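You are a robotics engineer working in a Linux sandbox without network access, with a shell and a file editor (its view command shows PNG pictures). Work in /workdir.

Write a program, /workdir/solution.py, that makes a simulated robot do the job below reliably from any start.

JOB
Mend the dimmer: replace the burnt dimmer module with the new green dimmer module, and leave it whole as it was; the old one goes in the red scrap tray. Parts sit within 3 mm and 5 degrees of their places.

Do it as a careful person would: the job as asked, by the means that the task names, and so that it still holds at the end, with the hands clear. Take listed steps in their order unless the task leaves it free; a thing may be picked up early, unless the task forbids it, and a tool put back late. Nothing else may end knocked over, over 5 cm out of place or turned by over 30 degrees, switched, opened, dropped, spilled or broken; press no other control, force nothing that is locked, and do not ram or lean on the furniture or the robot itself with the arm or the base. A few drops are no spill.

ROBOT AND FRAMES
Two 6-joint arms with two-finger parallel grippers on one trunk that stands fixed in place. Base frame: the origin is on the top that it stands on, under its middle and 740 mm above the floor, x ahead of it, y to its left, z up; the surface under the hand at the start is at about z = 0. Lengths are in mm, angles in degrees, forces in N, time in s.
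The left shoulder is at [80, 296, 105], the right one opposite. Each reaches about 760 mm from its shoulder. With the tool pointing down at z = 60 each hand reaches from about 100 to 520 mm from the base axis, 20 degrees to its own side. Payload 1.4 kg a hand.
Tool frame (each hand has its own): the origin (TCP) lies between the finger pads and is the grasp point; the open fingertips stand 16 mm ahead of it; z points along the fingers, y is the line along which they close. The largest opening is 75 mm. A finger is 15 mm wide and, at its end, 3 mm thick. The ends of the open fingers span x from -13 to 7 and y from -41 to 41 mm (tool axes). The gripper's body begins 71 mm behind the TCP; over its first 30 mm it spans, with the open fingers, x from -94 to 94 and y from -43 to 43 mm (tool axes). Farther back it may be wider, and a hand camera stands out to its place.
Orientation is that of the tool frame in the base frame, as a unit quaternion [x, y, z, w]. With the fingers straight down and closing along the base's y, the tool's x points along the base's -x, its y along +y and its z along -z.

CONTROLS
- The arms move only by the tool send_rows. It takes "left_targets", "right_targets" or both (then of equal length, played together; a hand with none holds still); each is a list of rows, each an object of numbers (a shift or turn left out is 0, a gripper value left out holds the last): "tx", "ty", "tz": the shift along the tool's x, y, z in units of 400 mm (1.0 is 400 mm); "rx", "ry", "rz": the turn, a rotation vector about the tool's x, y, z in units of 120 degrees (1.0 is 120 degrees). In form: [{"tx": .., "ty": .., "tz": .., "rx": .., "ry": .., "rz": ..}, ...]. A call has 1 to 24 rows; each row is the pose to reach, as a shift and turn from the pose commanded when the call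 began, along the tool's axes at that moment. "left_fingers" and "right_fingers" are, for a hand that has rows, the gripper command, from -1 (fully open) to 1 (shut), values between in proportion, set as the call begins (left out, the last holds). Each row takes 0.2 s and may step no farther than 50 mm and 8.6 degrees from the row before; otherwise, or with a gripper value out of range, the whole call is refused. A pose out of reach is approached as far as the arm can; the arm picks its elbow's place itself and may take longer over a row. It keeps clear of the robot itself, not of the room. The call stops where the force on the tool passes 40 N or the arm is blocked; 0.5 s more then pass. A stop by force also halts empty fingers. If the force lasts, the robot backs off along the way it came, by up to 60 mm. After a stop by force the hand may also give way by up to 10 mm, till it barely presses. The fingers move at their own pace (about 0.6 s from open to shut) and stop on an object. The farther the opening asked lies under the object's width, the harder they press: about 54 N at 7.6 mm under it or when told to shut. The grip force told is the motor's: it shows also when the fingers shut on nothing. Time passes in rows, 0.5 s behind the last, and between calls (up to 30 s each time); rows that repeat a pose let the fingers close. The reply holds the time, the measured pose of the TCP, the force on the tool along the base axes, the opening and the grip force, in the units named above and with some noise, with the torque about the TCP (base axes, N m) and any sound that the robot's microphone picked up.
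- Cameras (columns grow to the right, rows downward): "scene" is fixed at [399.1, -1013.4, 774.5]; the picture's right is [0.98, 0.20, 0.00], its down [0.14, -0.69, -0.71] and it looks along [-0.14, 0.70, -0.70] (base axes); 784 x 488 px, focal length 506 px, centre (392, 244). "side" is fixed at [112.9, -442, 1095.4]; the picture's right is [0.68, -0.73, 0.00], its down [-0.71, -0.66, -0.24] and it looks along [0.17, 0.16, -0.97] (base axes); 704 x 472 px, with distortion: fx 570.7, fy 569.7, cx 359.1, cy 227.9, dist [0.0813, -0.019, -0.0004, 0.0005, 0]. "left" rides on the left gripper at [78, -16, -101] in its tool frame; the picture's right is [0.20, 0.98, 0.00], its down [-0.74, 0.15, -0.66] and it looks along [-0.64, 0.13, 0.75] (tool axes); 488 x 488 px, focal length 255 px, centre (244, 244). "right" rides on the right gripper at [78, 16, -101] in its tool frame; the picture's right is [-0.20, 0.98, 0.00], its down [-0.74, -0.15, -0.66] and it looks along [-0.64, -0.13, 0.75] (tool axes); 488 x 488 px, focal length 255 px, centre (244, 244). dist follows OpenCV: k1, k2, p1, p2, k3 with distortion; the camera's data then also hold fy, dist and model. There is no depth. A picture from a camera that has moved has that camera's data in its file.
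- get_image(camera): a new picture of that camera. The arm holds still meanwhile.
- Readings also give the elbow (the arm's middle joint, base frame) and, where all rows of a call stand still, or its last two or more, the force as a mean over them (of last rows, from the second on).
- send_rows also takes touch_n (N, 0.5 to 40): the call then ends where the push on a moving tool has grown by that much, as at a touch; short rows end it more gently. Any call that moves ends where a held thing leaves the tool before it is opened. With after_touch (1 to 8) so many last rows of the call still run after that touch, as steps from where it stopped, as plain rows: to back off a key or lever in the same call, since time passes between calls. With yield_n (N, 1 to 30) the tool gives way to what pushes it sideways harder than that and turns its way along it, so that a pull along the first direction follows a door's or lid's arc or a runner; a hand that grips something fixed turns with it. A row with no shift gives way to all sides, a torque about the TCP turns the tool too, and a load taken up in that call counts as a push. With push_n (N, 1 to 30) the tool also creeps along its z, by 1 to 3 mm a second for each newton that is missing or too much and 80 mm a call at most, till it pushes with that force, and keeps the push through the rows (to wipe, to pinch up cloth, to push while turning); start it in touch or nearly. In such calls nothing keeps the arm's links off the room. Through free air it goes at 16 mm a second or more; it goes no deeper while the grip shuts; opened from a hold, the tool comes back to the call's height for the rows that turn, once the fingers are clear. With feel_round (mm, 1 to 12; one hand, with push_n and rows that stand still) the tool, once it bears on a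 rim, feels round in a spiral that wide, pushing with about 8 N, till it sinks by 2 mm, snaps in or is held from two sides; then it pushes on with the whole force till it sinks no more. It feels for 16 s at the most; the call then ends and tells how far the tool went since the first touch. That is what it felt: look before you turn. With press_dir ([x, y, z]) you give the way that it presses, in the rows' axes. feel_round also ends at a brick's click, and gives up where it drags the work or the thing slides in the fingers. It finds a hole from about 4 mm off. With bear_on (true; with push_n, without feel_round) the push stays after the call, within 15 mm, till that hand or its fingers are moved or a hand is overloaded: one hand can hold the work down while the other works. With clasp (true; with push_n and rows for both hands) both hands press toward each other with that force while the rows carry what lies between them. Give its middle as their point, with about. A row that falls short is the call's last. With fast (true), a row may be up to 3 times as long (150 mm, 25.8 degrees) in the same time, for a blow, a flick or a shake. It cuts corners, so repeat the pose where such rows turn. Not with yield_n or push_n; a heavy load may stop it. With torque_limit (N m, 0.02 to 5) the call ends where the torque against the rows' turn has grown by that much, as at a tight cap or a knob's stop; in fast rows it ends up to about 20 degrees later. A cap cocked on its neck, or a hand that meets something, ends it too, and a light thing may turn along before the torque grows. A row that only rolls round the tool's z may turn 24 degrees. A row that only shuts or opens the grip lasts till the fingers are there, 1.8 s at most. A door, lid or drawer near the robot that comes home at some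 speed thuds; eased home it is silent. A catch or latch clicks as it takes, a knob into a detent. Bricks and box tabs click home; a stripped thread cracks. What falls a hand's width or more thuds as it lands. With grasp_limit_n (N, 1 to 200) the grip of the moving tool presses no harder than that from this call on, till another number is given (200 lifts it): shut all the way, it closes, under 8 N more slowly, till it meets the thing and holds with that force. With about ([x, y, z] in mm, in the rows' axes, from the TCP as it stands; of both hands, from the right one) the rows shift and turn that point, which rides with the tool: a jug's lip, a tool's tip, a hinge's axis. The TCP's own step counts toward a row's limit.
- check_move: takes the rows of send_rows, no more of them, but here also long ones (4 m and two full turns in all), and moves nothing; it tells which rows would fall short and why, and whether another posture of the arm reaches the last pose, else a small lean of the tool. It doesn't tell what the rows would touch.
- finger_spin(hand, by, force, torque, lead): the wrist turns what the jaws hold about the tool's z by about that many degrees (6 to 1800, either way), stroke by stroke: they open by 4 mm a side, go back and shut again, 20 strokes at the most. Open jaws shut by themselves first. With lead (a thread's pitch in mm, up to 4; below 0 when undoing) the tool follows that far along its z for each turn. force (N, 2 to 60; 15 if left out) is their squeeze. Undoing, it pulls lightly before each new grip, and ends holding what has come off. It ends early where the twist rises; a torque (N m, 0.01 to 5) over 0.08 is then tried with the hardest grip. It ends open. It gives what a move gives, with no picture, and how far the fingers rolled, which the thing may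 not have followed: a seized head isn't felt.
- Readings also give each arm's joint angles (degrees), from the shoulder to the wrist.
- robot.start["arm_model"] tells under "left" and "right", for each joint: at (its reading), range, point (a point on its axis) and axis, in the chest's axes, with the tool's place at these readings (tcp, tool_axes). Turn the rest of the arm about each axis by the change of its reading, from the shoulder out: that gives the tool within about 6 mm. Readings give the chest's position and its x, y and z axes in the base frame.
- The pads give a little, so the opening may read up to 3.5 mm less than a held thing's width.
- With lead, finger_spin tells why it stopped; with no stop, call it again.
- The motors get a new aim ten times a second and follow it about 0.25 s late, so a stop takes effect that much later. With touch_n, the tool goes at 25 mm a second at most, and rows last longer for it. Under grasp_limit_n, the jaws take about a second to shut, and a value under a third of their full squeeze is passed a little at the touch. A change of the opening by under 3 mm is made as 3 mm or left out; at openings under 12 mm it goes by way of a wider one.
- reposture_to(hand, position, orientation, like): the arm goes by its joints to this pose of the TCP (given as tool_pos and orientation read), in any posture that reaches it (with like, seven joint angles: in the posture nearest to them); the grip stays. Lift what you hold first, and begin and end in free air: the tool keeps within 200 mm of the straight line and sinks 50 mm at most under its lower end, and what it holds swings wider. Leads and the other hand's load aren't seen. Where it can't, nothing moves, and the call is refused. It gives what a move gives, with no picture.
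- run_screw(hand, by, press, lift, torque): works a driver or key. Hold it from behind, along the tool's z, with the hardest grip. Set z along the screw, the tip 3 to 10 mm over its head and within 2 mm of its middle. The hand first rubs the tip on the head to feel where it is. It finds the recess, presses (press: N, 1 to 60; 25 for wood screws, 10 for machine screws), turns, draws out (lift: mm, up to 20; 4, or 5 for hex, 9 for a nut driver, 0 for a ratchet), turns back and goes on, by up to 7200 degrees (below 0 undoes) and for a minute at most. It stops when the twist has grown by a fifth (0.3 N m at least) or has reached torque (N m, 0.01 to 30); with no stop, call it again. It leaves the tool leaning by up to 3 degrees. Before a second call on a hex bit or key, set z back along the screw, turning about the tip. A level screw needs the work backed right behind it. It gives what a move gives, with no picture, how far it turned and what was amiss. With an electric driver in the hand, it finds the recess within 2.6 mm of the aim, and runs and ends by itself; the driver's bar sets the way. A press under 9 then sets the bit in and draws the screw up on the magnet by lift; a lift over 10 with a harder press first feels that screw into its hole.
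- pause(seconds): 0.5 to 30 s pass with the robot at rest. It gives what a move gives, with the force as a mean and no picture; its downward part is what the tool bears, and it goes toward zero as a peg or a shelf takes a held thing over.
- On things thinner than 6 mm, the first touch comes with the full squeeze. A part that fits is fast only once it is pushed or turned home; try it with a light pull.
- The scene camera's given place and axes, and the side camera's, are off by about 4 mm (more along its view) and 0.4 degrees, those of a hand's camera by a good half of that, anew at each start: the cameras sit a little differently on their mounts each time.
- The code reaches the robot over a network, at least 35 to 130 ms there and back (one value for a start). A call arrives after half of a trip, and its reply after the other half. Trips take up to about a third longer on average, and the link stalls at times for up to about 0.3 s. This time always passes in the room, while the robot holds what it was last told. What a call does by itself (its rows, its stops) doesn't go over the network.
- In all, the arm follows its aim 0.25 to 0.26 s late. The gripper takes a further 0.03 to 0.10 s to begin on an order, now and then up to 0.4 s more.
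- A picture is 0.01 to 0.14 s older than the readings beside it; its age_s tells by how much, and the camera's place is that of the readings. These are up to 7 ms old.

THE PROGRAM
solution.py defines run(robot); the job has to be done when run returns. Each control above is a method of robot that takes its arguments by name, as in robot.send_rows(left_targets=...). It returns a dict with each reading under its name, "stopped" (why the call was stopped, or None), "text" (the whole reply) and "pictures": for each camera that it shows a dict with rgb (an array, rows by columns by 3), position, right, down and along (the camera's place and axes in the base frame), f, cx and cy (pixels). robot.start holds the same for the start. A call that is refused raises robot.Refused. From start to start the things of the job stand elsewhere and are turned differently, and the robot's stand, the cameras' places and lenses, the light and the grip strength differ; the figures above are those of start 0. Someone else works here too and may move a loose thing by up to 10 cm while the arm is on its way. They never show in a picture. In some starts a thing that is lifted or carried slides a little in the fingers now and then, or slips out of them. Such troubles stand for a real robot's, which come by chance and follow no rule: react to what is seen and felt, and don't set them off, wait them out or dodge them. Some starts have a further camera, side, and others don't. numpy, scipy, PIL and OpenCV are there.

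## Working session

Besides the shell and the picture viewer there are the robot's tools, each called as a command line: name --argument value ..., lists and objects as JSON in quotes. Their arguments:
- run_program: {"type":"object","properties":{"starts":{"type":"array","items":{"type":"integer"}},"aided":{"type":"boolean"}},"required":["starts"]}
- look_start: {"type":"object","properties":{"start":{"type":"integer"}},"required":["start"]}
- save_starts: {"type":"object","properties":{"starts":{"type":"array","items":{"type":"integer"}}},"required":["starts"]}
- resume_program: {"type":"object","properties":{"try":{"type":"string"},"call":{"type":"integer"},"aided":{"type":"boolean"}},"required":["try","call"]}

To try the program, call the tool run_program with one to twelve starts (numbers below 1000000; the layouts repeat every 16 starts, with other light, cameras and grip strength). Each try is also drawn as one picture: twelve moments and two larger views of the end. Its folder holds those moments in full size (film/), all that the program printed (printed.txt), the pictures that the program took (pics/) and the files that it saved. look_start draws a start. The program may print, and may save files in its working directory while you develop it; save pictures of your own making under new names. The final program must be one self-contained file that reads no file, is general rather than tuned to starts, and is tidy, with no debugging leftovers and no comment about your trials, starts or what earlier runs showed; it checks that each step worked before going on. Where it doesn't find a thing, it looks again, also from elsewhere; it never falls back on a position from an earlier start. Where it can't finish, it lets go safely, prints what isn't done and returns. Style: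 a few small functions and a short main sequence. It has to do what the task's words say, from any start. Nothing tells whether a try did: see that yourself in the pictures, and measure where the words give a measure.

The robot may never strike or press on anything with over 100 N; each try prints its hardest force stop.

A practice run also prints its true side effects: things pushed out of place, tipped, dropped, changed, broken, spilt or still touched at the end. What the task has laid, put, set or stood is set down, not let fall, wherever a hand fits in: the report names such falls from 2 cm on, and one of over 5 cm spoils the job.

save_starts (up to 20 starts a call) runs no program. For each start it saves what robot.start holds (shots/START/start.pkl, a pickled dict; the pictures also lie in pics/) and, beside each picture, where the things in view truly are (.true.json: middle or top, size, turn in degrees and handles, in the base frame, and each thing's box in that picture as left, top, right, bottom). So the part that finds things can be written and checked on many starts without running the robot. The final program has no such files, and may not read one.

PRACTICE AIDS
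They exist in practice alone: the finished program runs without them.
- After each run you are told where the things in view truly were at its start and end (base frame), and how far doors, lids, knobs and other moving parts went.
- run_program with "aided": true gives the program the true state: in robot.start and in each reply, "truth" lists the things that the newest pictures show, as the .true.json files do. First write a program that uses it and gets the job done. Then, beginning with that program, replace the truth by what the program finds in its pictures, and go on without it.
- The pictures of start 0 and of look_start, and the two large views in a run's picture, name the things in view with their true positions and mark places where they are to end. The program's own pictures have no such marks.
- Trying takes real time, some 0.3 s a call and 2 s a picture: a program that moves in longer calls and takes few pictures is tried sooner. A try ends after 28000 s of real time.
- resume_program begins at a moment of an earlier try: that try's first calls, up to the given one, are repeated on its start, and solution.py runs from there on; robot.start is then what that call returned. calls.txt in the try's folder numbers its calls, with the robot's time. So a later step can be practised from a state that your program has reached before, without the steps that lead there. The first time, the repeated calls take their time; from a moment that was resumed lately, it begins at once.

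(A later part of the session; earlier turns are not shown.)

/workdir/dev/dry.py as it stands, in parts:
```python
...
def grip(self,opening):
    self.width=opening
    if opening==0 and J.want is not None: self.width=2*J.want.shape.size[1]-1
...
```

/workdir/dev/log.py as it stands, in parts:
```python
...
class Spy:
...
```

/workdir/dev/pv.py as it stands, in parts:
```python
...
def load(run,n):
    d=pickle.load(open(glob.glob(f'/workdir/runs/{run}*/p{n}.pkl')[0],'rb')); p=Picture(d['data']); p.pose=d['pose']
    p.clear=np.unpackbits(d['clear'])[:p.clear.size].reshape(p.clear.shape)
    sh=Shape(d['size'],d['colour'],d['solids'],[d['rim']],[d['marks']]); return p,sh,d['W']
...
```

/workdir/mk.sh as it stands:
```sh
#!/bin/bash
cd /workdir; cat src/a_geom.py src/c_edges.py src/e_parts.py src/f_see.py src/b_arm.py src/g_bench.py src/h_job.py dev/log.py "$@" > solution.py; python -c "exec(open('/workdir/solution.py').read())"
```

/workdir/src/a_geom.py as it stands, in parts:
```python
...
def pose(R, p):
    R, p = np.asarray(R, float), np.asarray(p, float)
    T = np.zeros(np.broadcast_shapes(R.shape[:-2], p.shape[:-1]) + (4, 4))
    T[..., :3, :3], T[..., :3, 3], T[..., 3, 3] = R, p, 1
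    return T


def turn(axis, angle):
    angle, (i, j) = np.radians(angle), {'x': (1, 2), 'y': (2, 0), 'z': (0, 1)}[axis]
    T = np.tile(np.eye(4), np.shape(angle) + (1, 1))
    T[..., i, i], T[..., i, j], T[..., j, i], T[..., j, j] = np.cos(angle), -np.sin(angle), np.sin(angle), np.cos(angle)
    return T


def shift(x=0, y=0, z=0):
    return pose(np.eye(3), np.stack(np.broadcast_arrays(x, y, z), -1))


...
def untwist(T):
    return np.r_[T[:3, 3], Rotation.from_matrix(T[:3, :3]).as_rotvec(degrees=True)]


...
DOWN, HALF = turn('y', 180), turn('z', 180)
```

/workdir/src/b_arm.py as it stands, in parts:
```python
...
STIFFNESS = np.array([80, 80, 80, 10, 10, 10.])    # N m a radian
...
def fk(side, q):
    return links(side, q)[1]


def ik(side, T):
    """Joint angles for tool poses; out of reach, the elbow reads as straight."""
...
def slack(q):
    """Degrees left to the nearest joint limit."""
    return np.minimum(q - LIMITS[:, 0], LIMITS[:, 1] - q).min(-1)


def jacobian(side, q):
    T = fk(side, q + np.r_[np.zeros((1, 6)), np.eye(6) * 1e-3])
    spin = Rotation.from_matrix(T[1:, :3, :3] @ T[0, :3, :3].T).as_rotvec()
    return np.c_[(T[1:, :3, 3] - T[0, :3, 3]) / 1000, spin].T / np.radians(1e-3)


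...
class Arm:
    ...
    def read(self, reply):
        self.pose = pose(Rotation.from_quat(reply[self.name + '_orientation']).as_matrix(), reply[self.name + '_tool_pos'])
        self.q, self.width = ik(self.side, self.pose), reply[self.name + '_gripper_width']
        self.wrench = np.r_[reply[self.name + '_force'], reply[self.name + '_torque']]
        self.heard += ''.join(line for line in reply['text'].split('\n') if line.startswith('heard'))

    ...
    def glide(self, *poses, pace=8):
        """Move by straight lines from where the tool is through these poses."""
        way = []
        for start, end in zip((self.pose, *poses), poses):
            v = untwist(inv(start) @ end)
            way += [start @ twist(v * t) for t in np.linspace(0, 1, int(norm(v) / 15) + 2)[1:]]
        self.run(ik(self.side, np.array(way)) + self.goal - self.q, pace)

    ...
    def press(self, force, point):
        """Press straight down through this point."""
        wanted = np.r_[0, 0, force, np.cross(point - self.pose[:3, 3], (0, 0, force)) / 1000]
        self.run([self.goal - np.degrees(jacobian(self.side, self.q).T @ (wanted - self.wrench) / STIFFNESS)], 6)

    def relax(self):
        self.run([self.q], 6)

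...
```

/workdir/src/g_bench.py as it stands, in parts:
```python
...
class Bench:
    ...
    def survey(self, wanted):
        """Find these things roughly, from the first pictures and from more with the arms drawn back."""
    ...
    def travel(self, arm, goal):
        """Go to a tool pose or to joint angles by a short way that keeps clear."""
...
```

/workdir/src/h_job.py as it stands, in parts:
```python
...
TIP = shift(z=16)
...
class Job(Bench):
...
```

View /workdir/runs/029_start3/film.png

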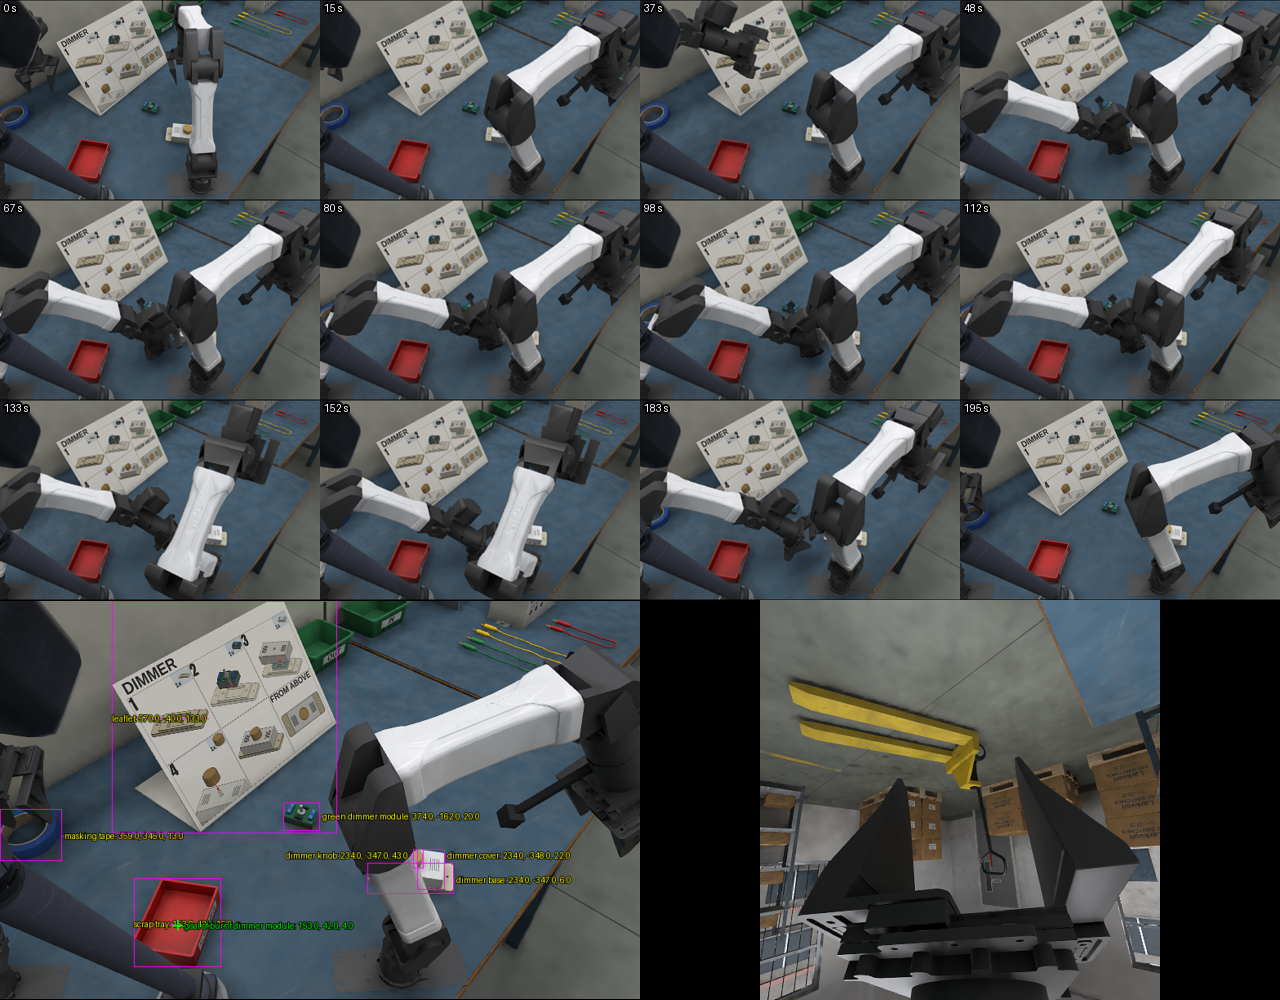

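View /workdir/runs/029_start12/film.png

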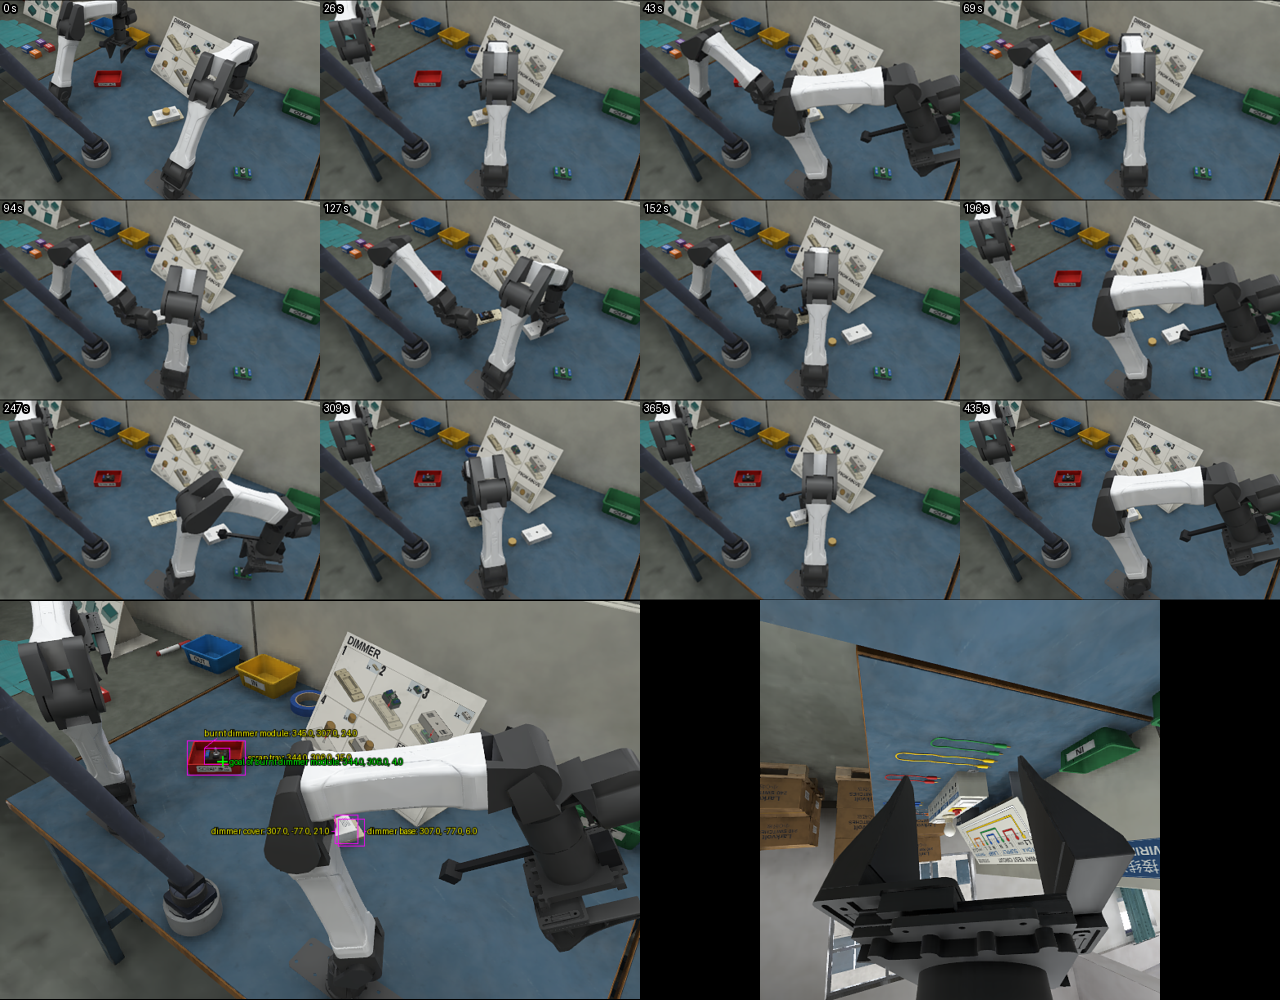

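```bash
cd /workdir; cat dev/pv.py; cat dev/sub.py; cat dev/dry.py; head -42 runs/029_start12/printed.txt | cut -c1-200; grep -rh "blocked" runs/*/printed.txt | cut -c1-220 | sort | uniq -c | sort -rn | head -20
```

```text
"""pv.py run n n ... : draws saved fits"""
exec(open('/workdir/dev/lib.py').read())
def load(run,n):
    d=pickle.load(open(glob.glob(f'/workdir/runs/{run}*/p{n}.pkl')[0],'rb')); p=Picture(d['data']); p.pose=d['pose']
    p.clear=np.unpackbits(d['clear'])[:p.clear.size].reshape(p.clear.shape)
    sh=Shape(d['size'],d['colour'],d['solids'],[d['rim']],[d['marks']]); return p,sh,d['W']
if __name__=='__main__':
    ims=[]
    for n in sys.argv[2:]:
        p,sh,W=load(sys.argv[1],n)
        full=np.ascontiguousarray((p.data['rgb']*(.6+.4*p.clear[...,None])).astype('u1')[...,::-1]); cv2.putText(full,n,(5,25),0,.8,(255,255,255),2)
        try: z=draw(p,sh,W,488)
        except Exception: z=0*full
        ims+=[full,z]
    sheet(ims,4)
def sub(p,*pairs):
    p='/workdir/src/'+p; s=open(p).read()
    for a,b in pairs:
        assert s.count(a)==1,(p,a,s.count(a))
        s=s.replace(a,b)
    open(p,'w').write(s)
"""Kinematic dry run of the planning, with true places."""
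exec(open('/workdir/dev/lib.py').read())
import sys
V='-v' in sys.argv
def log(*a,picture=None):
    if V or a[0] in ('station','park','choose'): print('   ',*[round(x,2) if isinstance(x,float) else x for x in a])
class Fake:
    class Refused(Exception): pass
    def __init__(s,n):
        s.start=pickle.load(open(f'/workdir/shots/{n}/start.pkl','rb')); s.rows=0
    def reposture_to(s,**k): return s.start
def send(self,rows,**o):
    self.robot.rows+=len(rows)+3
    T=fk(self.side,self.goal)
    if self.load and (T@self.held)[2,3]<0: T=shift(z=-(T@self.held)[2,3])@T
    self.pose=self.aim=T; self.q=ik(self.side,T)
    if not o:
        q=np.array(rows); g=gap(self.balls(q,self.width),J.other(self).balls(J.other(self).q,J.other(self).width)).min()
        h=gap(self.balls(q,self.width),(POSTS[:,:3],POSTS[:,3])).min()
        l=(outside(J.things[0],self.balls(q,self.width)[0])-self.balls(q,self.width)[1]).min()
        J.least=np.minimum(J.least,[g,h,l])
        if min(g,h,l)<0:
            import traceback; print('   HIT',self.name,np.round([g,h,l]),[f.name for f in traceback.extract_stack()][3:-1],T[:3,3])
Arm.send=send
def grip(self,opening):
    self.width=opening
    if opening==0 and J.want is not None: self.width=2*J.want.shape.size[1]-1
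Arm.grip=grip
Arm.press=lambda self,f,p:None
class Pic:
    def classes(s,T,p): return np.full(len(p),DARK)
class Dry(Job):
    want=None; least=np.full(3,999.)
    def survey(self,wanted):
        t=truth(self.n)
        for c in ('scene','side')[:1 if '-noside' in sys.argv else 2]: self.note(Picture(self.robot.start['pictures'][c]))
        for a in self.arms: self.note(a.picture,a)
        leaf=self.leaflet; leaf.pose=t['leaflet']; self.things=[leaf]; self.chart()
        for a in self.arms: g0=self.clearance(a,a.q); self.rest(a)
        self.tray.pose,self.dimmer.pose,self.new.pose=t['scrap tray'],t['dimmer base'],t['green dimmer module']
        self.things+=wanted
        for k in S:
            if k%16==self.n%16 and k!=self.n and '-noside' not in sys.argv:
                q=[a.q for a in self.arms]; d=pickle.load(open(f'/workdir/shots/{k}/start.pkl','rb'))
                for a in self.arms: a.read(d)
                self.note(Picture(d['pictures']['scene']))
                for a,qq in zip(self.arms,q): a.q=qq; a.pose=fk(a.side,qq)
                break
        self.chart()
    def look(self,arm): return Pic()
    def spot(self,p,t,span=0): return True
    def take(self,thing,*a):
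        self.want=thing; r=super().take(thing,*a); self.want=None; return r
    def pull(self,arm,thing): arm.glide(shift(z=10)@arm.pose)
    def offset(self,arm): return inv(self.dimmer.pose)@arm.pose@arm.held
    def snap(self,arm): pass
    def check(self,part): pass
    def insert(self,arm,way,*a):
        arm.settle(self.dimmer.pose@way[0]@inv(arm.held)); arm.glide(*(self.dimmer.pose@T@inv(arm.held) for T in way[1:]),pace=3)
def mk(robot):
    global J
    J=Dry(robot); J.n=n; return J
Job0=Job
for n in [int(a) for a in sys.argv[1:] if a.isdigit()] or range(16):
    print('== layout',n); t0=time.time(); r=Fake(n); Job=mk; run(r); Job=Job0
    print('   rows',r.rows,'sim s',r.rows*.2,'cpu',round(time.time()-t0,1),'least arm/post/leaflet',J.least)
STEP find the things  call 2 t 1.7
  travel left spread 20 least 37.83 ends 37.83 
  travel right spread 20 least 35.52 ends 35.52 
survey leaflet 1.02 [ 590.55  -24.71    0.     -0.     -0.   -103.87] 
survey scrap tray 0.65 [334.99 315.31   0.     0.     0.   -51.8 ] 
survey dimmer 0.87 [311.8  -75.57   0.     0.     0.   -32.38] 
survey new module 0.99 [ 246.68 -446.99    0.      0.      0.    119.73] 
STEP take the knob off  call 7 t 12.4
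choose dimmer [(54, 'left'), (50, 'left'), (45, 'left'), (60, 'right'), (60, 'right'), (54, 'right'), (54, 'right'), (50, 'right'), (45, 'right')] 
  travel right spread 20 least 20.0 ends 20.0 
  spot dimmer 0.99 [310.49 -76.27   3.22   1.49   0.92 -33.57] [p0]
station [(19, array([310.49, -76.27, -33.56]), 'left'), (-7, array([310.49, -76.27, -33.56]), 'left')] 
  travel right spread 20 least 17.32 ends 17.32 
  travel left spread 20 least 15.78 ends 15.78 
  travel left spread 20 least 7.52 ends 7.52 
  spot dimmer 0.94 [303.04 -99.46  14.31  -2.05  -1.46 -33.77] [p1]
  travel left spread 20 least -0.08 ends -0.08 
  spot dimmer 0.96 [302.22 -98.89  13.8   -2.35  -1.34 -33.7 ] [p2]
  descend miss [-0.45 -2.01  0.37  0.09 -0.38 -0.72] 
  spot dimmer 0.92 [294.57 -97.88  -2.36  -2.3    0.86 -34.59] [p3]
hold [-0.64  0.05 -1.23  0.45  0.02 -0.27] [ 0.1  -1.1  33.8  -0.19 -0.28  0.01] 
choose knob [(60, 'right'), (39, 'right'), (7, 'right'), (-20, 'right')] 
  travel right spread 20 least 46.33 ends 46.33 
  spot dimmer 0.66 [326.62 -54.26 -35.28   0.82   2.17 -33.46] [p4]
  travel right spread 20 least 43.65 ends 43.65 
  spot dimmer 0.95 [311.05 -77.2    3.83   1.39   1.33 -33.89] [p5]
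  travel right spread 20 least 39.33 ends 39.33 
  spot dimmer 0.91 [309.77 -76.52   2.43   1.92   1.92 -33.73] [p6]
  descend miss [ 0.5   1.81  4.21 -1.32 -0.57  0.21] 
take knob right 31.0 [-0.1   0.69  0.91 -0.37 -0.2  -0.2 ] 
  pull 8 [-0.7 -1.2  1. ] [ -3.2  -2.4 -10.1] [ 0.1 -1.1 33.8]  
  pull 16 [-1.  -0.8  1.4] [ -4.1  -2.1 -12.2] [ 0.1 -1.1 33.8]  
  pull 24 [-1.1 -0.5  3.3] [ -3.9  -3.1 -15.6] [ 0.1 -1.1 33.8]  
      !! 39 send_rows ['heard: pop'] None
  pull 32 [ 0.4 -0.1 30.9] [2.1 1.9 0. ] [ 0.1 -1.1 33.8] heard: pop 
  held knob 1.0 [ 0.29 -0.21 18.05  0.24 -0.42 90.2 ] 
park knob 146.53 [ 270. -240.    0.    0.    0.  -30.] 
  travel right spread 20 least 27.06 ends 35.0 
  lower [-2.6   0.68  3.15] [0.9 0.4 0.6] 
  lower [-2.4   0.78  0.75] [-0.9 -0.7  6.4] 
STEP take the cover off  call 48 t 103.0
choose cover [(63, 'right'), (-15, 'right'), (-42, 'right'), (-95, 'right')] 
      3 trouble: the left arm was stopped: stopped in row 3 (left hand): the arm was blocked; the commanded pose is now the measured one
      1 trouble: the left arm was stopped: stopped in row 3 (left hand): the arm was blocked (forearm on something outside); the commanded pose is now the measured one
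      1 trouble: the left arm was stopped: stopped in row 24 (left hand): the arm was blocked (hand on something outside); the commanded pose is now the measured one
      1 trouble: the left arm was stopped: stopped in row 2 (left hand): the arm was blocked; the commanded pose is now the measured one
      1 trouble: the left arm was stopped: stopped in row 14 (left hand): the arm was blocked; the commanded pose is now the measured one
      1 <run_path>.Trouble: the left arm was stopped: stopped in row 3 (left hand): the arm was blocked; the commanded pose is now the measured one
      1  t 77.8 p [ 242.3 -157.2   67.2] eul [ 15.78   5.08 -48.28] F [-0.5, 0.1, -0.5] w 58.1 51.8 stop stopped in row 12 (right hand): the arm was blocked (hand on the other arm); the commanded pose is now the measured one []
      1      ['the left forearm leant on something, up to 26 N', 'stops so far: 1', 'stopped in row 12 (right hand): the arm was blocked (hand on the other arm); the commanded pose is now the measured one']
      1       !! 9 send_rows [] stopped in row 3 (left hand): the arm was blocked; the commanded pose is now the measured one
      1       !! 8 send_rows [] stopped in row 2 (left hand): the arm was blocked; the commanded pose is now the measured one
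      1       !! 7 send_rows [] stopped in row 3 (left hand): the arm was blocked; the commanded pose is now the measured one
      1       !! 6 send_rows [] stopped in row 3 (left hand): the arm was blocked (forearm on something outside); the commanded pose is now the measured one
      1       !! 5 send_rows [] stopped in row 3 (left hand): the arm was blocked; the commanded pose is now the measured one
      1       !! 43 send_rows [] stopped in row 14 (left hand): the arm was blocked; the commanded pose is now the measured one
      1       !! 4 send_rows [] stopped in row 3 (left hand): the arm was blocked; the commanded pose is now the measured one
      1       !! 24 send_rows [] stopped in row 24 (left hand): the arm was blocked (hand on something outside); the commanded pose is now the measured one
```

```bash
cd /workdir; sed -n 43,140p runs/029_start12/printed.txt | cut -c1-200; cat shots/12/pics/*scene*.true.json | head -c 2500
```

```text
  travel right spread 20 least 35.43 ends 35.43 
  spot dimmer 0.98 [310.69 -75.41   3.17   1.68   1.09 -33.37] [p7]
  spot dimmer 0.99 [312.47 -77.63   2.66   1.63   0.91 -33.59] [p8]
  descend miss [-3.51  3.11 -1.44 -0.7  -0.77  0.53] 
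take cover right 58.1 [ 0.    0.72  0.55  0.06 -0.6   0.23] 
  pull 8 [-1.  -1.   1.2] [-2.1 -0.6 -6. ] [ 0.1 -1.1 33.8]  
      !! 57 send_rows ['heard: pop'] None
  pull 16 [ 2.   1.1 16.4] [ 0.8  0.1 -1.2] [ 0.1 -1.1 33.8] heard: pop 
  held cover 0.82 [-6.92 -0.32 20.29 -0.06  0.5  -0.32] 
park cover 143.25 [ 360. -300.    0.    0.    0.  -30.] 
  travel right spread 20 least 14.41 ends 14.41 
  lower [-0.35  1.33  3.38] [0.5 0.4 0.9] 
  lower [-0.55  1.93  0.68] [0.  0.1 5. ] 
STEP put the burnt module in the tray  call 66 t 138.1
choose burnt module [(23, 'right'), (1, 'right'), (7, 'right'), (-54, 'right'), (-38, 'right')] 
  travel right spread 0 least 25.73 ends 26.65 
  spot dimmer 1.0 [311.68 -76.08   2.21   0.97   1.14 -33.2 ] [p9]
  spot dimmer 0.99 [312.78 -77.45   2.42   0.89   1.45 -33.47] [p10]
  descend miss [-3.43  1.62 -1.4  -0.21 -0.15  0.35] 
take burnt module right 37.2 [2.07 0.31 0.37 0.2  0.   0.03] 
  held burnt module 0.98 [-0.98  0.3  25.88 -1.82  0.81 -0.23] 
  travel left spread 20 least 37.43 ends 38.85 
park burnt module 147.66 [ 210. -150.    0.    0.    0.  -30.] 
  travel right spread 20 least 25.92 ends 25.92 
  lower [-1.3  -0.13  4.04] [0.5 0.3 2.3] 
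  lower [-1.1  -0.03  3.74] [ 0.7 -1.1  6.8] 
choose burnt module [(54, 'left'), (50, 'left'), (45, 'left'), (23, 'right'), (23, 'right'), (17, 'right'), (17, 'right'), (12, 'right'), (8, 'right')] 
  travel right spread 20 least 28.33 ends 28.33 
  travel left spread 20 least 26.52 ends 26.52 
  spot burnt module 0.99 [ 202.89 -171.75   10.36   -2.21   -0.21  -31.05] [p11]
  travel left spread 20 least 25.38 ends 25.38 
  spot burnt module 0.95 [ 204.45 -170.95   10.59   -2.92   -0.75  -30.64] [p12]
  descend miss [-2.13 -0.41 -4.16  0.68 -1.01 -0.12] 
take burnt module left 37.0 [ 0.35 -2.56 -0.61 -0.05 -0.21  0.53] 
  held burnt module 0.92 [10.54 -0.15 24.28  1.52 18.09  0.86] 
  travel left spread 20 least 24.0 ends 24.0 
  held burnt module 0.7 [10.88 -0.11 23.72  1.72 18.56  1.01] 
  spot scrap tray 1.0 [350.99 308.9    4.49   2.15  -2.07 -52.46] [p13]
  travel left spread 20 least 17.7 ends 17.7 
  lower [-1.84 -0.18  2.09] [-0.4 -0.2  0.4] 
  lower [-1.34 -0.48 -0.51] [-0.6  0.5  4.4] 
  spot scrap tray 1.0 [352.26 309.     4.86   1.99  -2.38 -52.4 ] [p14]
STEP fit the new module  call 112 t 236.1
choose new module [(60, 'right'), (40, 'right'), (25, 'right'), (10, 'right')] 
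  travel left spread 20 least 44.34 ends 44.34 
  travel right spread 20 least 30.0 ends 30.0 
  spot new module 1.0 [ 258.74 -454.72    2.74   -0.31   -0.23  117.45] [p15]
  travel right spread 20 least 24.03 ends 24.03 
  spot new module 1.0 [ 258.37 -455.35    2.15   -0.34    0.13  117.54] [p16]
  descend miss [-2.1   2.48 -0.76 -0.48 -0.55  0.49] 
take new module right 37.2 [ 0.16  2.81 -0.65 -0.69 -0.05  0.47] 
  held new module 0.84 [ -0.08  -0.27  26.79   0.02  -0.44 179.6 ] 
  travel right spread 20 least -22.53 ends -22.53 
  held new module 0.88 [  0.16  -0.25  26.86   0.79  -0.26 179.7 ] 
  spot dimmer 1.0 [308.76 -77.38   1.2    0.68   2.25 -33.41] [p17]
  travel right spread 20 least 17.9 ends 17.9 
  held new module 0.89 [  0.09  -0.28  26.79   0.49  -0.44 179.7 ] 
  offset 1.0 [ 3.39  0.7  22.03  9.24 -6.   -1.1 ] [-0.2 -0.4  0.5] [p18]
  held new module 0.91 [  0.05  -0.29  26.79   0.43  -0.65 179.67] 
  offset 1.0 [ 1.84  3.18 20.26  8.94 -5.89 -0.33] [-1.1 -0.2  0.1] [p19]
  held new module 0.9 [  0.11  -0.29  26.79   0.57  -0.59 179.71] 
  offset 1.0 [ 3.14  1.27 23.62  9.01 -6.13 -0.86] [-0.7 -1.2  0. ] [p20]
  held new module 0.89 [  0.2   -0.29  26.76   0.8   -0.57 179.68] 
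  offset 1.0 [ 3.54  4.5  22.98  9.24 -5.95 -0.22] [ 0.8 -1.2  0. ] [p21]
  held new module 0.89 [  0.12  -0.29  26.82   0.65  -0.6  179.7 ] 
  offset 1.0 [ 2.85  2.52 20.42  8.76 -5.96 -0.48] [ 0.9  0.1 -0.5] [p22]
  held new module 0.89 [  0.22  -0.27  26.77   0.86  -0.55 179.71] 
  offset 1.0 [ 3.07  0.93 23.16  9.12 -6.01 -0.56] [-0.3 -0.4  0.5] [p23]
  held new module 0.88 [ -0.11  -0.2   26.94   0.42  -0.06 179.75] 
  offset 1.0 [ 0.1  -0.52  4.57  0.24 -0.26  0.03] [ 0.5 -0.2  2.9] [p24]
  travel right spread 20 least 31.91 ends 31.91 
  spot dimmer 0.96 [301.98 -74.61   2.33   1.97   1.53 -33.09] [p25]
check new module 0.89 [-0.77 -0.54 -0.84 -1.48  0.79  0.13] [p26]
STEP fit the cover  call 147 t 315.4
choose cover [(63, 'right'), (43, 'right'), (28, 'right'), (-65, 'right')] 
  travel right spread 0 least 20.84 ends 30.23 
  spot cover 1.0 [ 359.79 -297.96    0.32    1.02   -0.27  -30.35] [p27]
  spot cover 0.99 [ 359.41 -298.49    0.03    1.1    -0.16  -30.31] [p28]
  descend miss [-3.2  -1.   -1.11  0.08 -0.58  0.06] 
take cover right 58.3 [-1.63 -0.72  0.31  0.13 -0.58  0.06] 
  held cover 0.87 [ 1.54 -0.36 20.81  0.01  0.35 -0.26] 
  travel right spread 20 least 17.05 ends 17.05 
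  held cover 0.88 [ 1.5  -0.3  20.78 -0.28  0.33 -0.2 ] 
  spot dimmer 1.0 [305.13 -73.23   2.64   1.36   0.75 -32.84] [p29]
  travel right spread 20 least 14.95 ends 14.95 
  held cover 0.96 [ 1.47 -0.33 20.85 -0.21  0.34 -0.17] 
  offset 1.0 [-0.92 -2.78 21.57 -0.57  0.19 -0.24] [0.  1.  0.7] [p30]
  held cover 0.95 [ 1.47 -0.32 20.85 -0.22  0.34 -0.18] 
  offset 1.0 [-0.61  0.08 21.67  0.06  0.06 -0.1 ] [-0.4 -0.1 -0.2] [p31]
  held cover 0.84 [ 1.51 -0.29 20.81 -0.23  0.35 -0.23] 
  offset 1.0 [ 0.52  0.01 22.2   0.1  -0.29  0.17] [-0.1  0.8 -0.2] [p32]
  held cover 0.82 [ 1.55 -0.25 20.76 -0.34  0.37 -0.23] 
  offset 1.0 [-0.31  0.08  9.25  0.29  0.28  0.08] [ 0.7 -0.1  3.8] [p33]
  press 6 [-0.2  0.9  7.2]  
  press 12 [ 0.8 -0.2  9.7]  
      !! 171 send_rows ['heard: snap'] None
  press 18 [-0.4  0.4 19.1] heard: snap 
  travel right spread 20 least 39.07 ends 39.07 
{"time_s": 0.0, "things": [{"name": "dimmer base", "centre": [313.0, -82.0, 6.0], "size": [146.0, 59.0, 12.0], "yaw": -32.0, "tilt": 0, "foot_top_z": [0.0, 12.0], "box": [363, 266, 451, 311]}, {"name": "green dimmer module", "centre": [258.0, -452.0, 20.0], "size": [58.0, 38.0, 39.0], "yaw": -61.0, "tilt": 0, "foot_top_z": [0.0, 39.0], "box": [570, 407, 617, 442]}, {"name": "dimmer cover", "centre": [313.0, -82.0, 21.0], "size": [105.0, 59.0, 25.0], "yaw": -32.0, "tilt": 0, "foot_top_z": [8.0, 33.0], "box": [373, 258, 442, 305]}, {"name": "dimmer knob", "centre": [313.0, -82.0, 43.0], "size": [32.0, 32.0, 18.0], "yaw": -32.0, "tilt": 0, "foot_top_z": [34.0, 52.0], "box": [398, 262, 417, 282]}, {"name": "red scrap tray", "top": [344.0, 306.0, 4.0], "size": [116.0, 86.0], "yaw": -51.0}, {"name": "scrap tray", "centre": [344.0, 306.0, 15.0], "size": [130.0, 100.0, 30.0], "yaw": -51.0, "tilt": 0, "foot_top_z":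 [0.0, 30.0], "box": [229, 171, 300, 213]}, {"name": "masking tape", "centre": [698.0, 290.0, 13.0], "size": [112.0, 112.0, 25.0], "yaw": -6.0, "tilt": 0, "foot_top_z": [0.0, 25.0], "box": [355, 109, 394, 142]}, {"name": "leaflet", "centre": [591.0, -30.0, 133.0], "size": [420.0, 193.0, 265.0], "yaw": -104.0, "tilt": 0, "foot_top_z": [0.0, 265.0], "box": [369, 38, 570, 268]}, {"name": "bench bin", "centre": [718.0, 470.0, 30.0], "size": [160.0, 120.0, 60.0], "yaw": -92.0, "tilt": 0, "foot_top_z": [0.0, 60.0], "box": [304, 65, 368, 120]}, {"name": "bench bin", "centre": [718.0, -530.0, 30.0], "size": [160.0, 120.0, 60.0], "yaw": -88.0, "tilt": 0, "foot_top_z": [0.0, 60.0], "box": [690, 214, 784, 305]}]}
```

```bash
cd /workdir; cat dev/lib.py; cat > /tmp/t1.py <<'E'
exec(open('/workdir/dev/pv.py').read().split("if __name__")[0])
for run,n,F in (('029_start3',2,28),('029_start3',2,14),('029_start3',6,28),('029_start3',6,14),('029_start12',2,33)):
    p,sh,W=load(run,n)
    T=p.pose@inv(pose(np.array([[.2,.98,0],[-.74,.15,-.66],[-.64,.13,.75]]).T,(78,-16,-101)))
    T=pose(Rotation.from_matrix(T[:3,:3]).as_matrix(),T[:3,3]); T=shift(z=-28)@T
    q=ik(1,T); J=jacobian(1,q); pt=(T@TIP)[:3,3]
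    w=np.r_[0,0,F,np.cross(pt-T[:3,3],(0,0,F))/1000]
    dq=-np.degrees(J.T@w/STIFFNESS); A=fk(1,q+dq)
    print(run,F,'q',q,'\n dq',dq,'dev',(A-T)[:3,3],norm((A-T)[:3,3]),'rot',norm(untwist(inv(T)@A)[3:]),'tau',J.T@w)
E
python /tmp/t1.py; python dev/pv.py 029_start3 1 2 3 6; ls runs/029_start3 runs/029_start3/film | head -50
```

```text
import pickle,sys,json,glob,time
for f in ('a_geom','c_edges','e_parts','f_see','b_arm','g_bench','h_job'): exec(open(f'/workdir/src/{f}.py').read())
np.set_printoptions(precision=2, suppress=True, linewidth=170)
S=sorted(int(p.split('/')[-1]) for p in glob.glob('/workdir/shots/*'))
def truth(s):
    out={}
    for f in glob.glob(f'/workdir/shots/{s}/pics/*.true.json'):
        for t in json.load(open(f))['things']:
            if 'centre' in t: out[t['name']]=flat(*t['centre'][:2],t['yaw'])
    return out
def sheet(ims,cols,out='/workdir/v/m.png',sc=1):
    ims=list(ims)
    while len(ims)%cols: ims.append(np.zeros_like(ims[0]))
    im=np.vstack([np.hstack(ims[i:i+cols]) for i in range(0,len(ims),cols)])
    cv2.imwrite(out,cv2.resize(im,None,fx=sc,fy=sc,interpolation=cv2.INTER_AREA))
def draw(p,shape,W,size=600):
    V=edges_in_view(p,shape,W); uv=p.project(W,V[:,:3]); f,n,w=find_edges(p,V,W,2); e=((f-uv)*n).sum(1)
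    lo=np.maximum(uv.min(0)-20,0).astype(int); hi=(uv.max(0)+20).astype(int)
    im=np.ascontiguousarray((p.data['rgb']*(.6+.4*p.clear[...,None])).astype('u1')[lo[1]:hi[1],lo[0]:hi[0],::-1]); sc=size/max(im.shape[:2])
    im=cv2.resize(im,None,fx=sc,fy=sc,interpolation=cv2.INTER_CUBIC)
    for q,a,b in zip(uv,e,w): cv2.circle(im,tuple(np.int32((q-lo+.5)*sc)),2,(0,255,0) if b>0 and abs(a)<.4 else (0,255,255) if b>0 and abs(a)<1 else (0,0,255),-1)
    return cv2.copyMakeBorder(im,0,max(0,size-im.shape[0]),0,max(0,size-im.shape[1]),0)[:size,:size]
029_start3 28 q [-79.79  35.75  97.77   4.89  13.88  98.91] 
 dq [ -0.    10.79   7.7   26.44 -10.31  -4.43] dev [ -59.14  170.64 -168.93] 247.2922220065568 rot 45.57301145488543 tau [  0.   -15.06 -10.75  -4.61   1.8    0.77]
029_start3 14 q [-79.79  35.75  97.77   4.89  13.88  98.91] 
 dq [-0.    5.39  3.85 13.22 -5.16 -2.22] dev [ -27.13   73.51 -102.51] 129.02640270970855 rot 22.71692673430374 tau [ 0.   -7.53 -5.37 -2.31  0.9   0.39]
029_start3 28 q [-80.34  41.15  88.92   6.01  12.34 100.55] 
 dq [-0.   11.51  8.03 27.96 -9.38 -4.62] dev [ -56.7   181.   -187.46] 266.6824572964503 rot 47.96799685877658 tau [  0.   -16.08 -11.21  -4.88   1.64   0.81]
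029_start3 14 q [-80.34  41.15  88.92   6.01  12.34 100.55] 
 dq [-0.    5.76  4.01 13.98 -4.69 -2.31] dev [ -25.81   77.09 -113.68] 139.7531194905186 rot 23.916621610070973 tau [ 0.   -8.04 -5.61 -2.44  0.82  0.4 ]
029_start12 33 q [-81.01  24.65 109.77  25.36  36.88  48.95] 
 dq [  0.     8.72   6.12   7.94 -24.12  -5.25] dev [ -72.46   74.26 -113.05] 153.4410037243469 rot 31.92134689655812 tau [ -0.   -12.18  -8.55  -1.39   4.21   0.92]
runs/029_start3:
calls.txt
film
film.png
p0.pkl
p1.pkl
p10.pkl
p11.pkl
p12.pkl
p2.pkl
p3.pkl
p4.pkl
p5.pkl
p6.pkl
p7.pkl
p8.pkl
p9.pkl
pics
printed.txt
solution.py

runs/029_start3/film:
00_0s.png
01_15s.png
02_37s.png
03_48s.png
04_67s.png
05_80s.png
06_98s.png
07_112s.png
08_133s.png
09_152s.png
10_183s.png
11_195s.png
```

View /workdir/v/m.png

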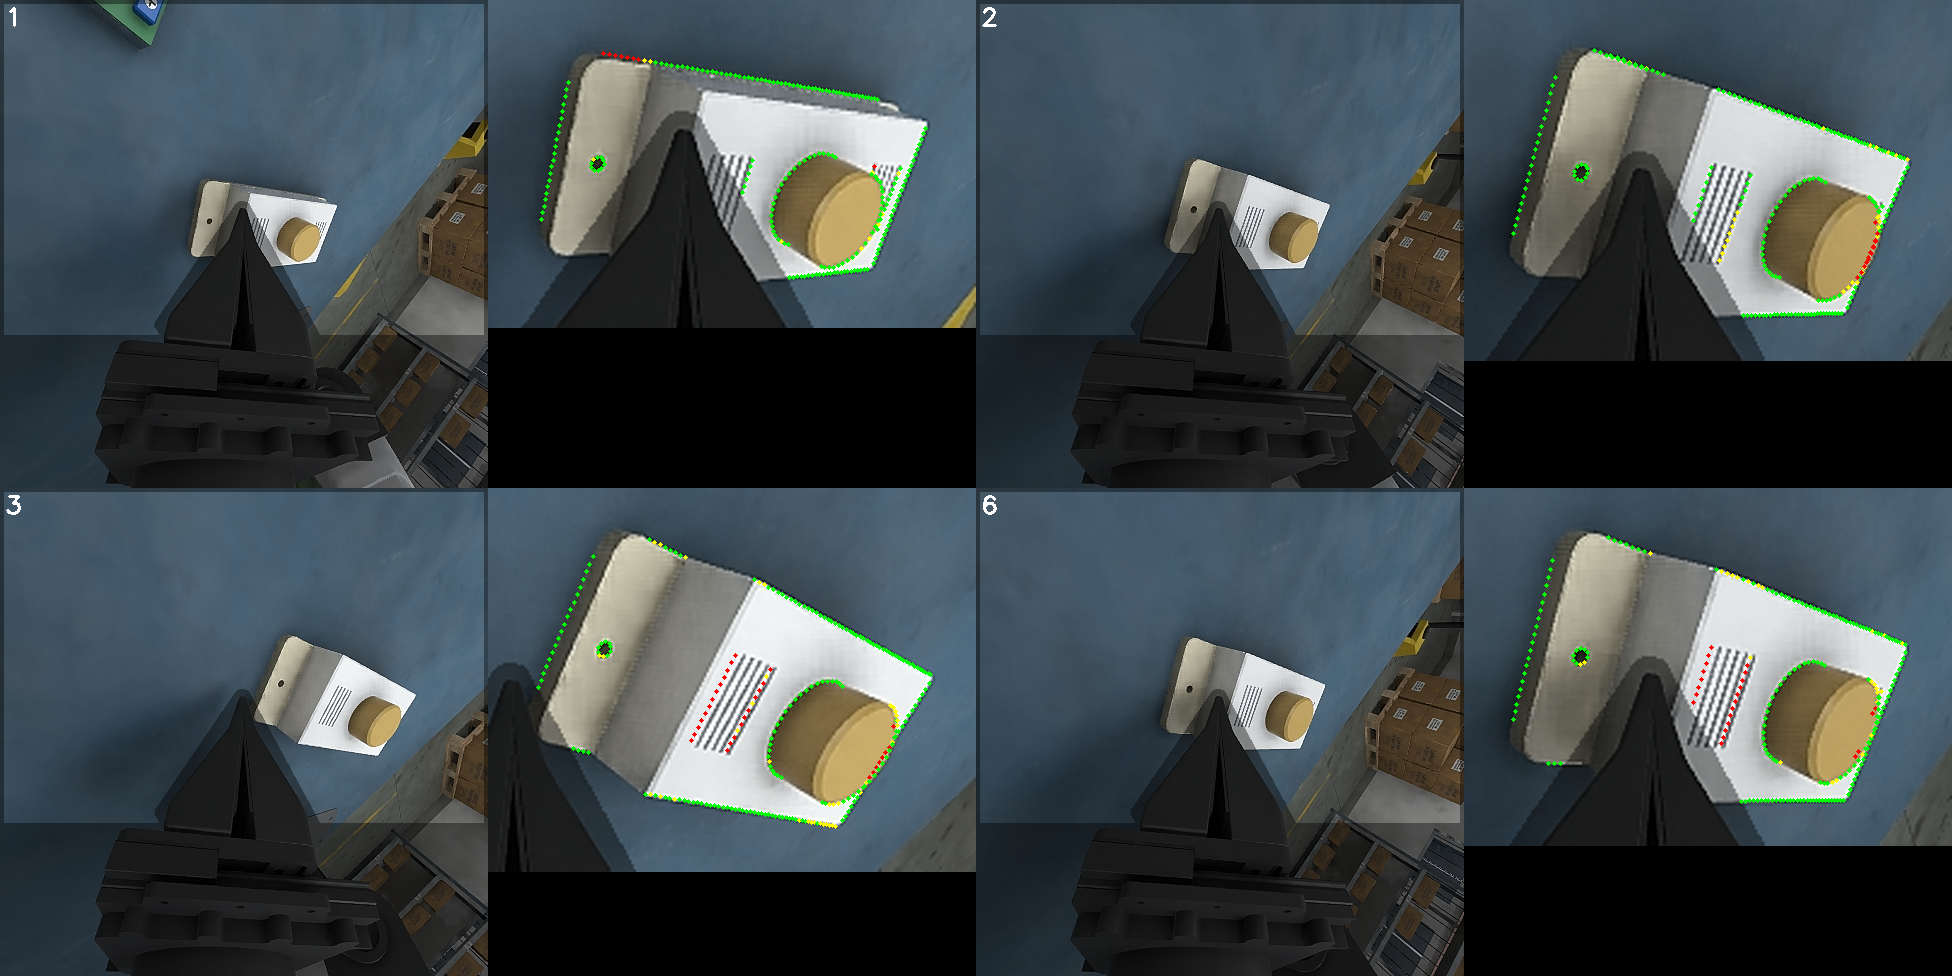

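```bash
cd /workdir; cat > dev/e21.py <<'E'

def run(robot):
    robot = Spy(robot)
    job = Job(robot)
    job.survey([job.tray, job.dimmer, job.new])
    arm = job.arms[0]
    arm.grip(0)
    for (x, y), toward, lean, spin in (((200, -200), 100, 40, 90), ((200, -150), 100, 25, 90), ((220, 100), 130, 40, 90), ((220, 100), 40, 40, 90), ((440, 60), 150, 0, 90)):
        T = shift(x, y, 0) @ turn('z', toward) @ turn('y', lean) @ DOWN @ inv(TIP)
        opts = [shift(x, y, 0) @ turn('z', toward) @ turn('y', lean) @ turn('z', s) @ DOWN @ inv(TIP) for s in (0, 90, -90, 180)]
        T = max(opts[1:3], key=lambda T: slack(ik(1, T)))
        print('== place', x, y, toward, lean, ik(1, T))
        try:
            job.travel(arm, shift(z=70) @ T)
            arm.glide(shift(z=25) @ T)
            for _ in range(8):
                height = arm.pose[2, 3]
                arm.run([ik(arm.side, shift(z=-8) @ fk(arm.side, arm.goal))], 3)
                if height - arm.pose[2, 3] < 3: break
            P = arm.pose
            for f in (8, 14, 19, 23, 26, 29, 32, 35):
                arm.press(f, (arm.pose @ TIP)[:3, 3])
                d = inv(arm.pose) @ arm.aim
                print(f, 'dq', arm.goal + arm.drag - arm.q, 'dev', round(norm(d[:3, 3])), 'rot', round(norm(untwist(d)[3:]), 1), 'F', arm.wrench[:3], 'moved', (arm.pose @ TIP - P @ TIP)[:3, 3])
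            arm.press(8, (arm.pose @ TIP)[:3, 3])
        except Trouble as t:
            print(t)
        arm.relax()
        arm.glide(shift(z=70) @ arm.pose)
E
./mk.sh dev/e21.py
```

```text
(no output)
```

run_program --starts '[12]' --aided true

```text
start 12: the program crashed; ended at 232 s after 87 calls; force stops 0; side effects: none; picture: runs/030_start12/film.png
truly, at the start (base frame, mm): dimmer base middle [313.0, -82.0, 6.0], turned -32.0 degrees; green dimmer module middle [258.0, -452.0, 20.0], turned -61.0 degrees; dimmer cover middle [313.0, -82.0, 21.0], turned -32.0 degrees; dimmer knob middle [313.0, -82.0, 43.0], turned -32.0 degrees; red scrap tray top [344.0, 306.0, 4.0], turned -51.0 degrees; scrap tray middle [344.0, 306.0, 15.0], turned -51.0 degrees; masking tape middle [698.0, 290.0, 13.0], turned -6.0 degrees; leaflet middle [591.0, -30.0, 133.0], turned -104.0 degrees; bench bin middle [718.0, 470.0, 30.0], turned -92.0 degrees; bench bin middle [718.0, -530.0, 30.0], turned -88.0 degrees
truly, at the end (base frame, mm): dimmer base middle [313.0, -82.0, 6.0], turned -32.0 degrees; green dimmer module middle [258.0, -452.0, 20.0], turned -61.0 degrees; dimmer cover middle [313.0, -82.0, 21.0], turned -32.0 degrees; dimmer knob middle [313.0, -82.0, 43.0], turned -32.0 degrees; red scrap tray top [344.0, 306.0, 4.0], turned -51.0 degrees; leaflet middle [591.0, -30.0, 133.0], turned -104.0 degrees; scrap tray middle [344.0, 306.0, 15.0], turned -51.0 degrees
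09   9.24 -16.83  15.13   4.59] dev 189 rot 20.1 F [-3.4  2.9 13. ] moved [ 3.68  1.86 -2.86]
19 dq [  8.19  27.55  11.9  -14.16  19.23   5.66] dev 205 rot 27.1 F [ 5.8 -1.4 19.8] moved [ 1.13  1.15 -2.98]
23 dq [  8.91  27.29   9.69 -24.01  21.09   7.19] dev 215 rot 20.1 F [-6.7  3.2 21.2] moved [ 4.73  2.66 -4.45]
26 dq [  8.31  28.72  12.68 -18.03  23.71   7.46] dev 223 rot 27.9 F [ 4.9 -1.8 25.5] moved [ 0.81  2.43 -4.5 ]
29 dq [  8.97  28.84  10.51 -27.21  24.85   8.39] dev 232 rot 23.0 F [-5.   2.5 28.6] moved [ 4.88  3.19 -5.5 ]
32 dq [  8.61  30.37  12.42 -21.58  26.56   8.56] dev 236 rot 28.5 F [ 4.5 -1.9 31.7] moved [ 0.22  3.13 -5.88]
35 dq [  9.11  30.2   10.65 -30.85  27.36   9.87] dev 246 rot 24.8 F [-3.1  3.1 34.2] moved [ 5.17  3.39 -6.46]
== place 440 60 150 0 [-26.67  43.27  69.83  66.9    0.   -86.67]
  travel left spread 20 least 53.47 ends 53.47 
8 dq [ 17.01  25.35  20.49   2.93  -1.02 -27.99] dev 316 rot 58.6 F [-1.7  1.8  0.1] moved [-28.33  35.11 -40.7 ]
14 dq [ 17.7   28.62  25.01   4.99  -3.09 -27.8 ] dev 348 rot 66.0 F [ 0.8 -3.9 11.3] moved [-29.41  39.92 -44.81]
19 dq [ 16.81  31.4   24.76   0.62  -7.54 -27.98] dev 361 rot 66.0 F [-0.1 -0.2 19.1] moved [-31.01  36.04 -46.11]
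23 dq [ 16.78  32.1   26.22   0.09  -9.08 -26.83] dev 369 rot 67.4 F [ 0.9 -0.1 21. ] moved [-31.82  36.02 -47.32]
26 dq [ 17.12  32.79  28.06  -2.4   -9.94 -27.04] dev 379 rot 68.2 F [-1.5  1.1 24.6] moved [-31.99  37.85 -49.54]
29 dq [ 16.8   33.61  29.27   0.76 -11.62 -25.61] dev 382 rot 72.1 F [ 1.  -1.4 26. ] moved [-33.53  40.18 -54.4 ]
32 dq [ 16.58  35.41  29.6   -3.37 -13.4  -26.52] dev 396 rot 71.8 F [-0.3  0.3 31.4] moved [-34.37  37.64 -55.45]
35 dq [ 16.52  36.21  30.7   -3.08 -14.56 -25.36] dev 402 rot 73.6 F [ 1.3 -1.8 34.1] moved [-34.55  38.41 -56.24]
Traceback (most recent call last):
  File "solution.py", line 1144, in run
    arm.glide(shift(z=70) @ arm.pose)
    ~~~~~~~~~^^^^^^^^^^^^^^^^^^^^^^^^
  File "solution.py", line 427, in glide
    self.run(ik(self.side, np.array(way)) + self.goal - self.q, pace)
    ~~~~~~~~^^^^^^^^^^^^^^^^^^^^^^^^^^^^^^^^^^^^^^^^^^^^^^^^^^^^^^^^^
  File "solution.py", line 409, in run
    raise Trouble(f'the {self.name} arm cannot reach there')
<run_path>.Trouble: the left arm cannot reach there
```

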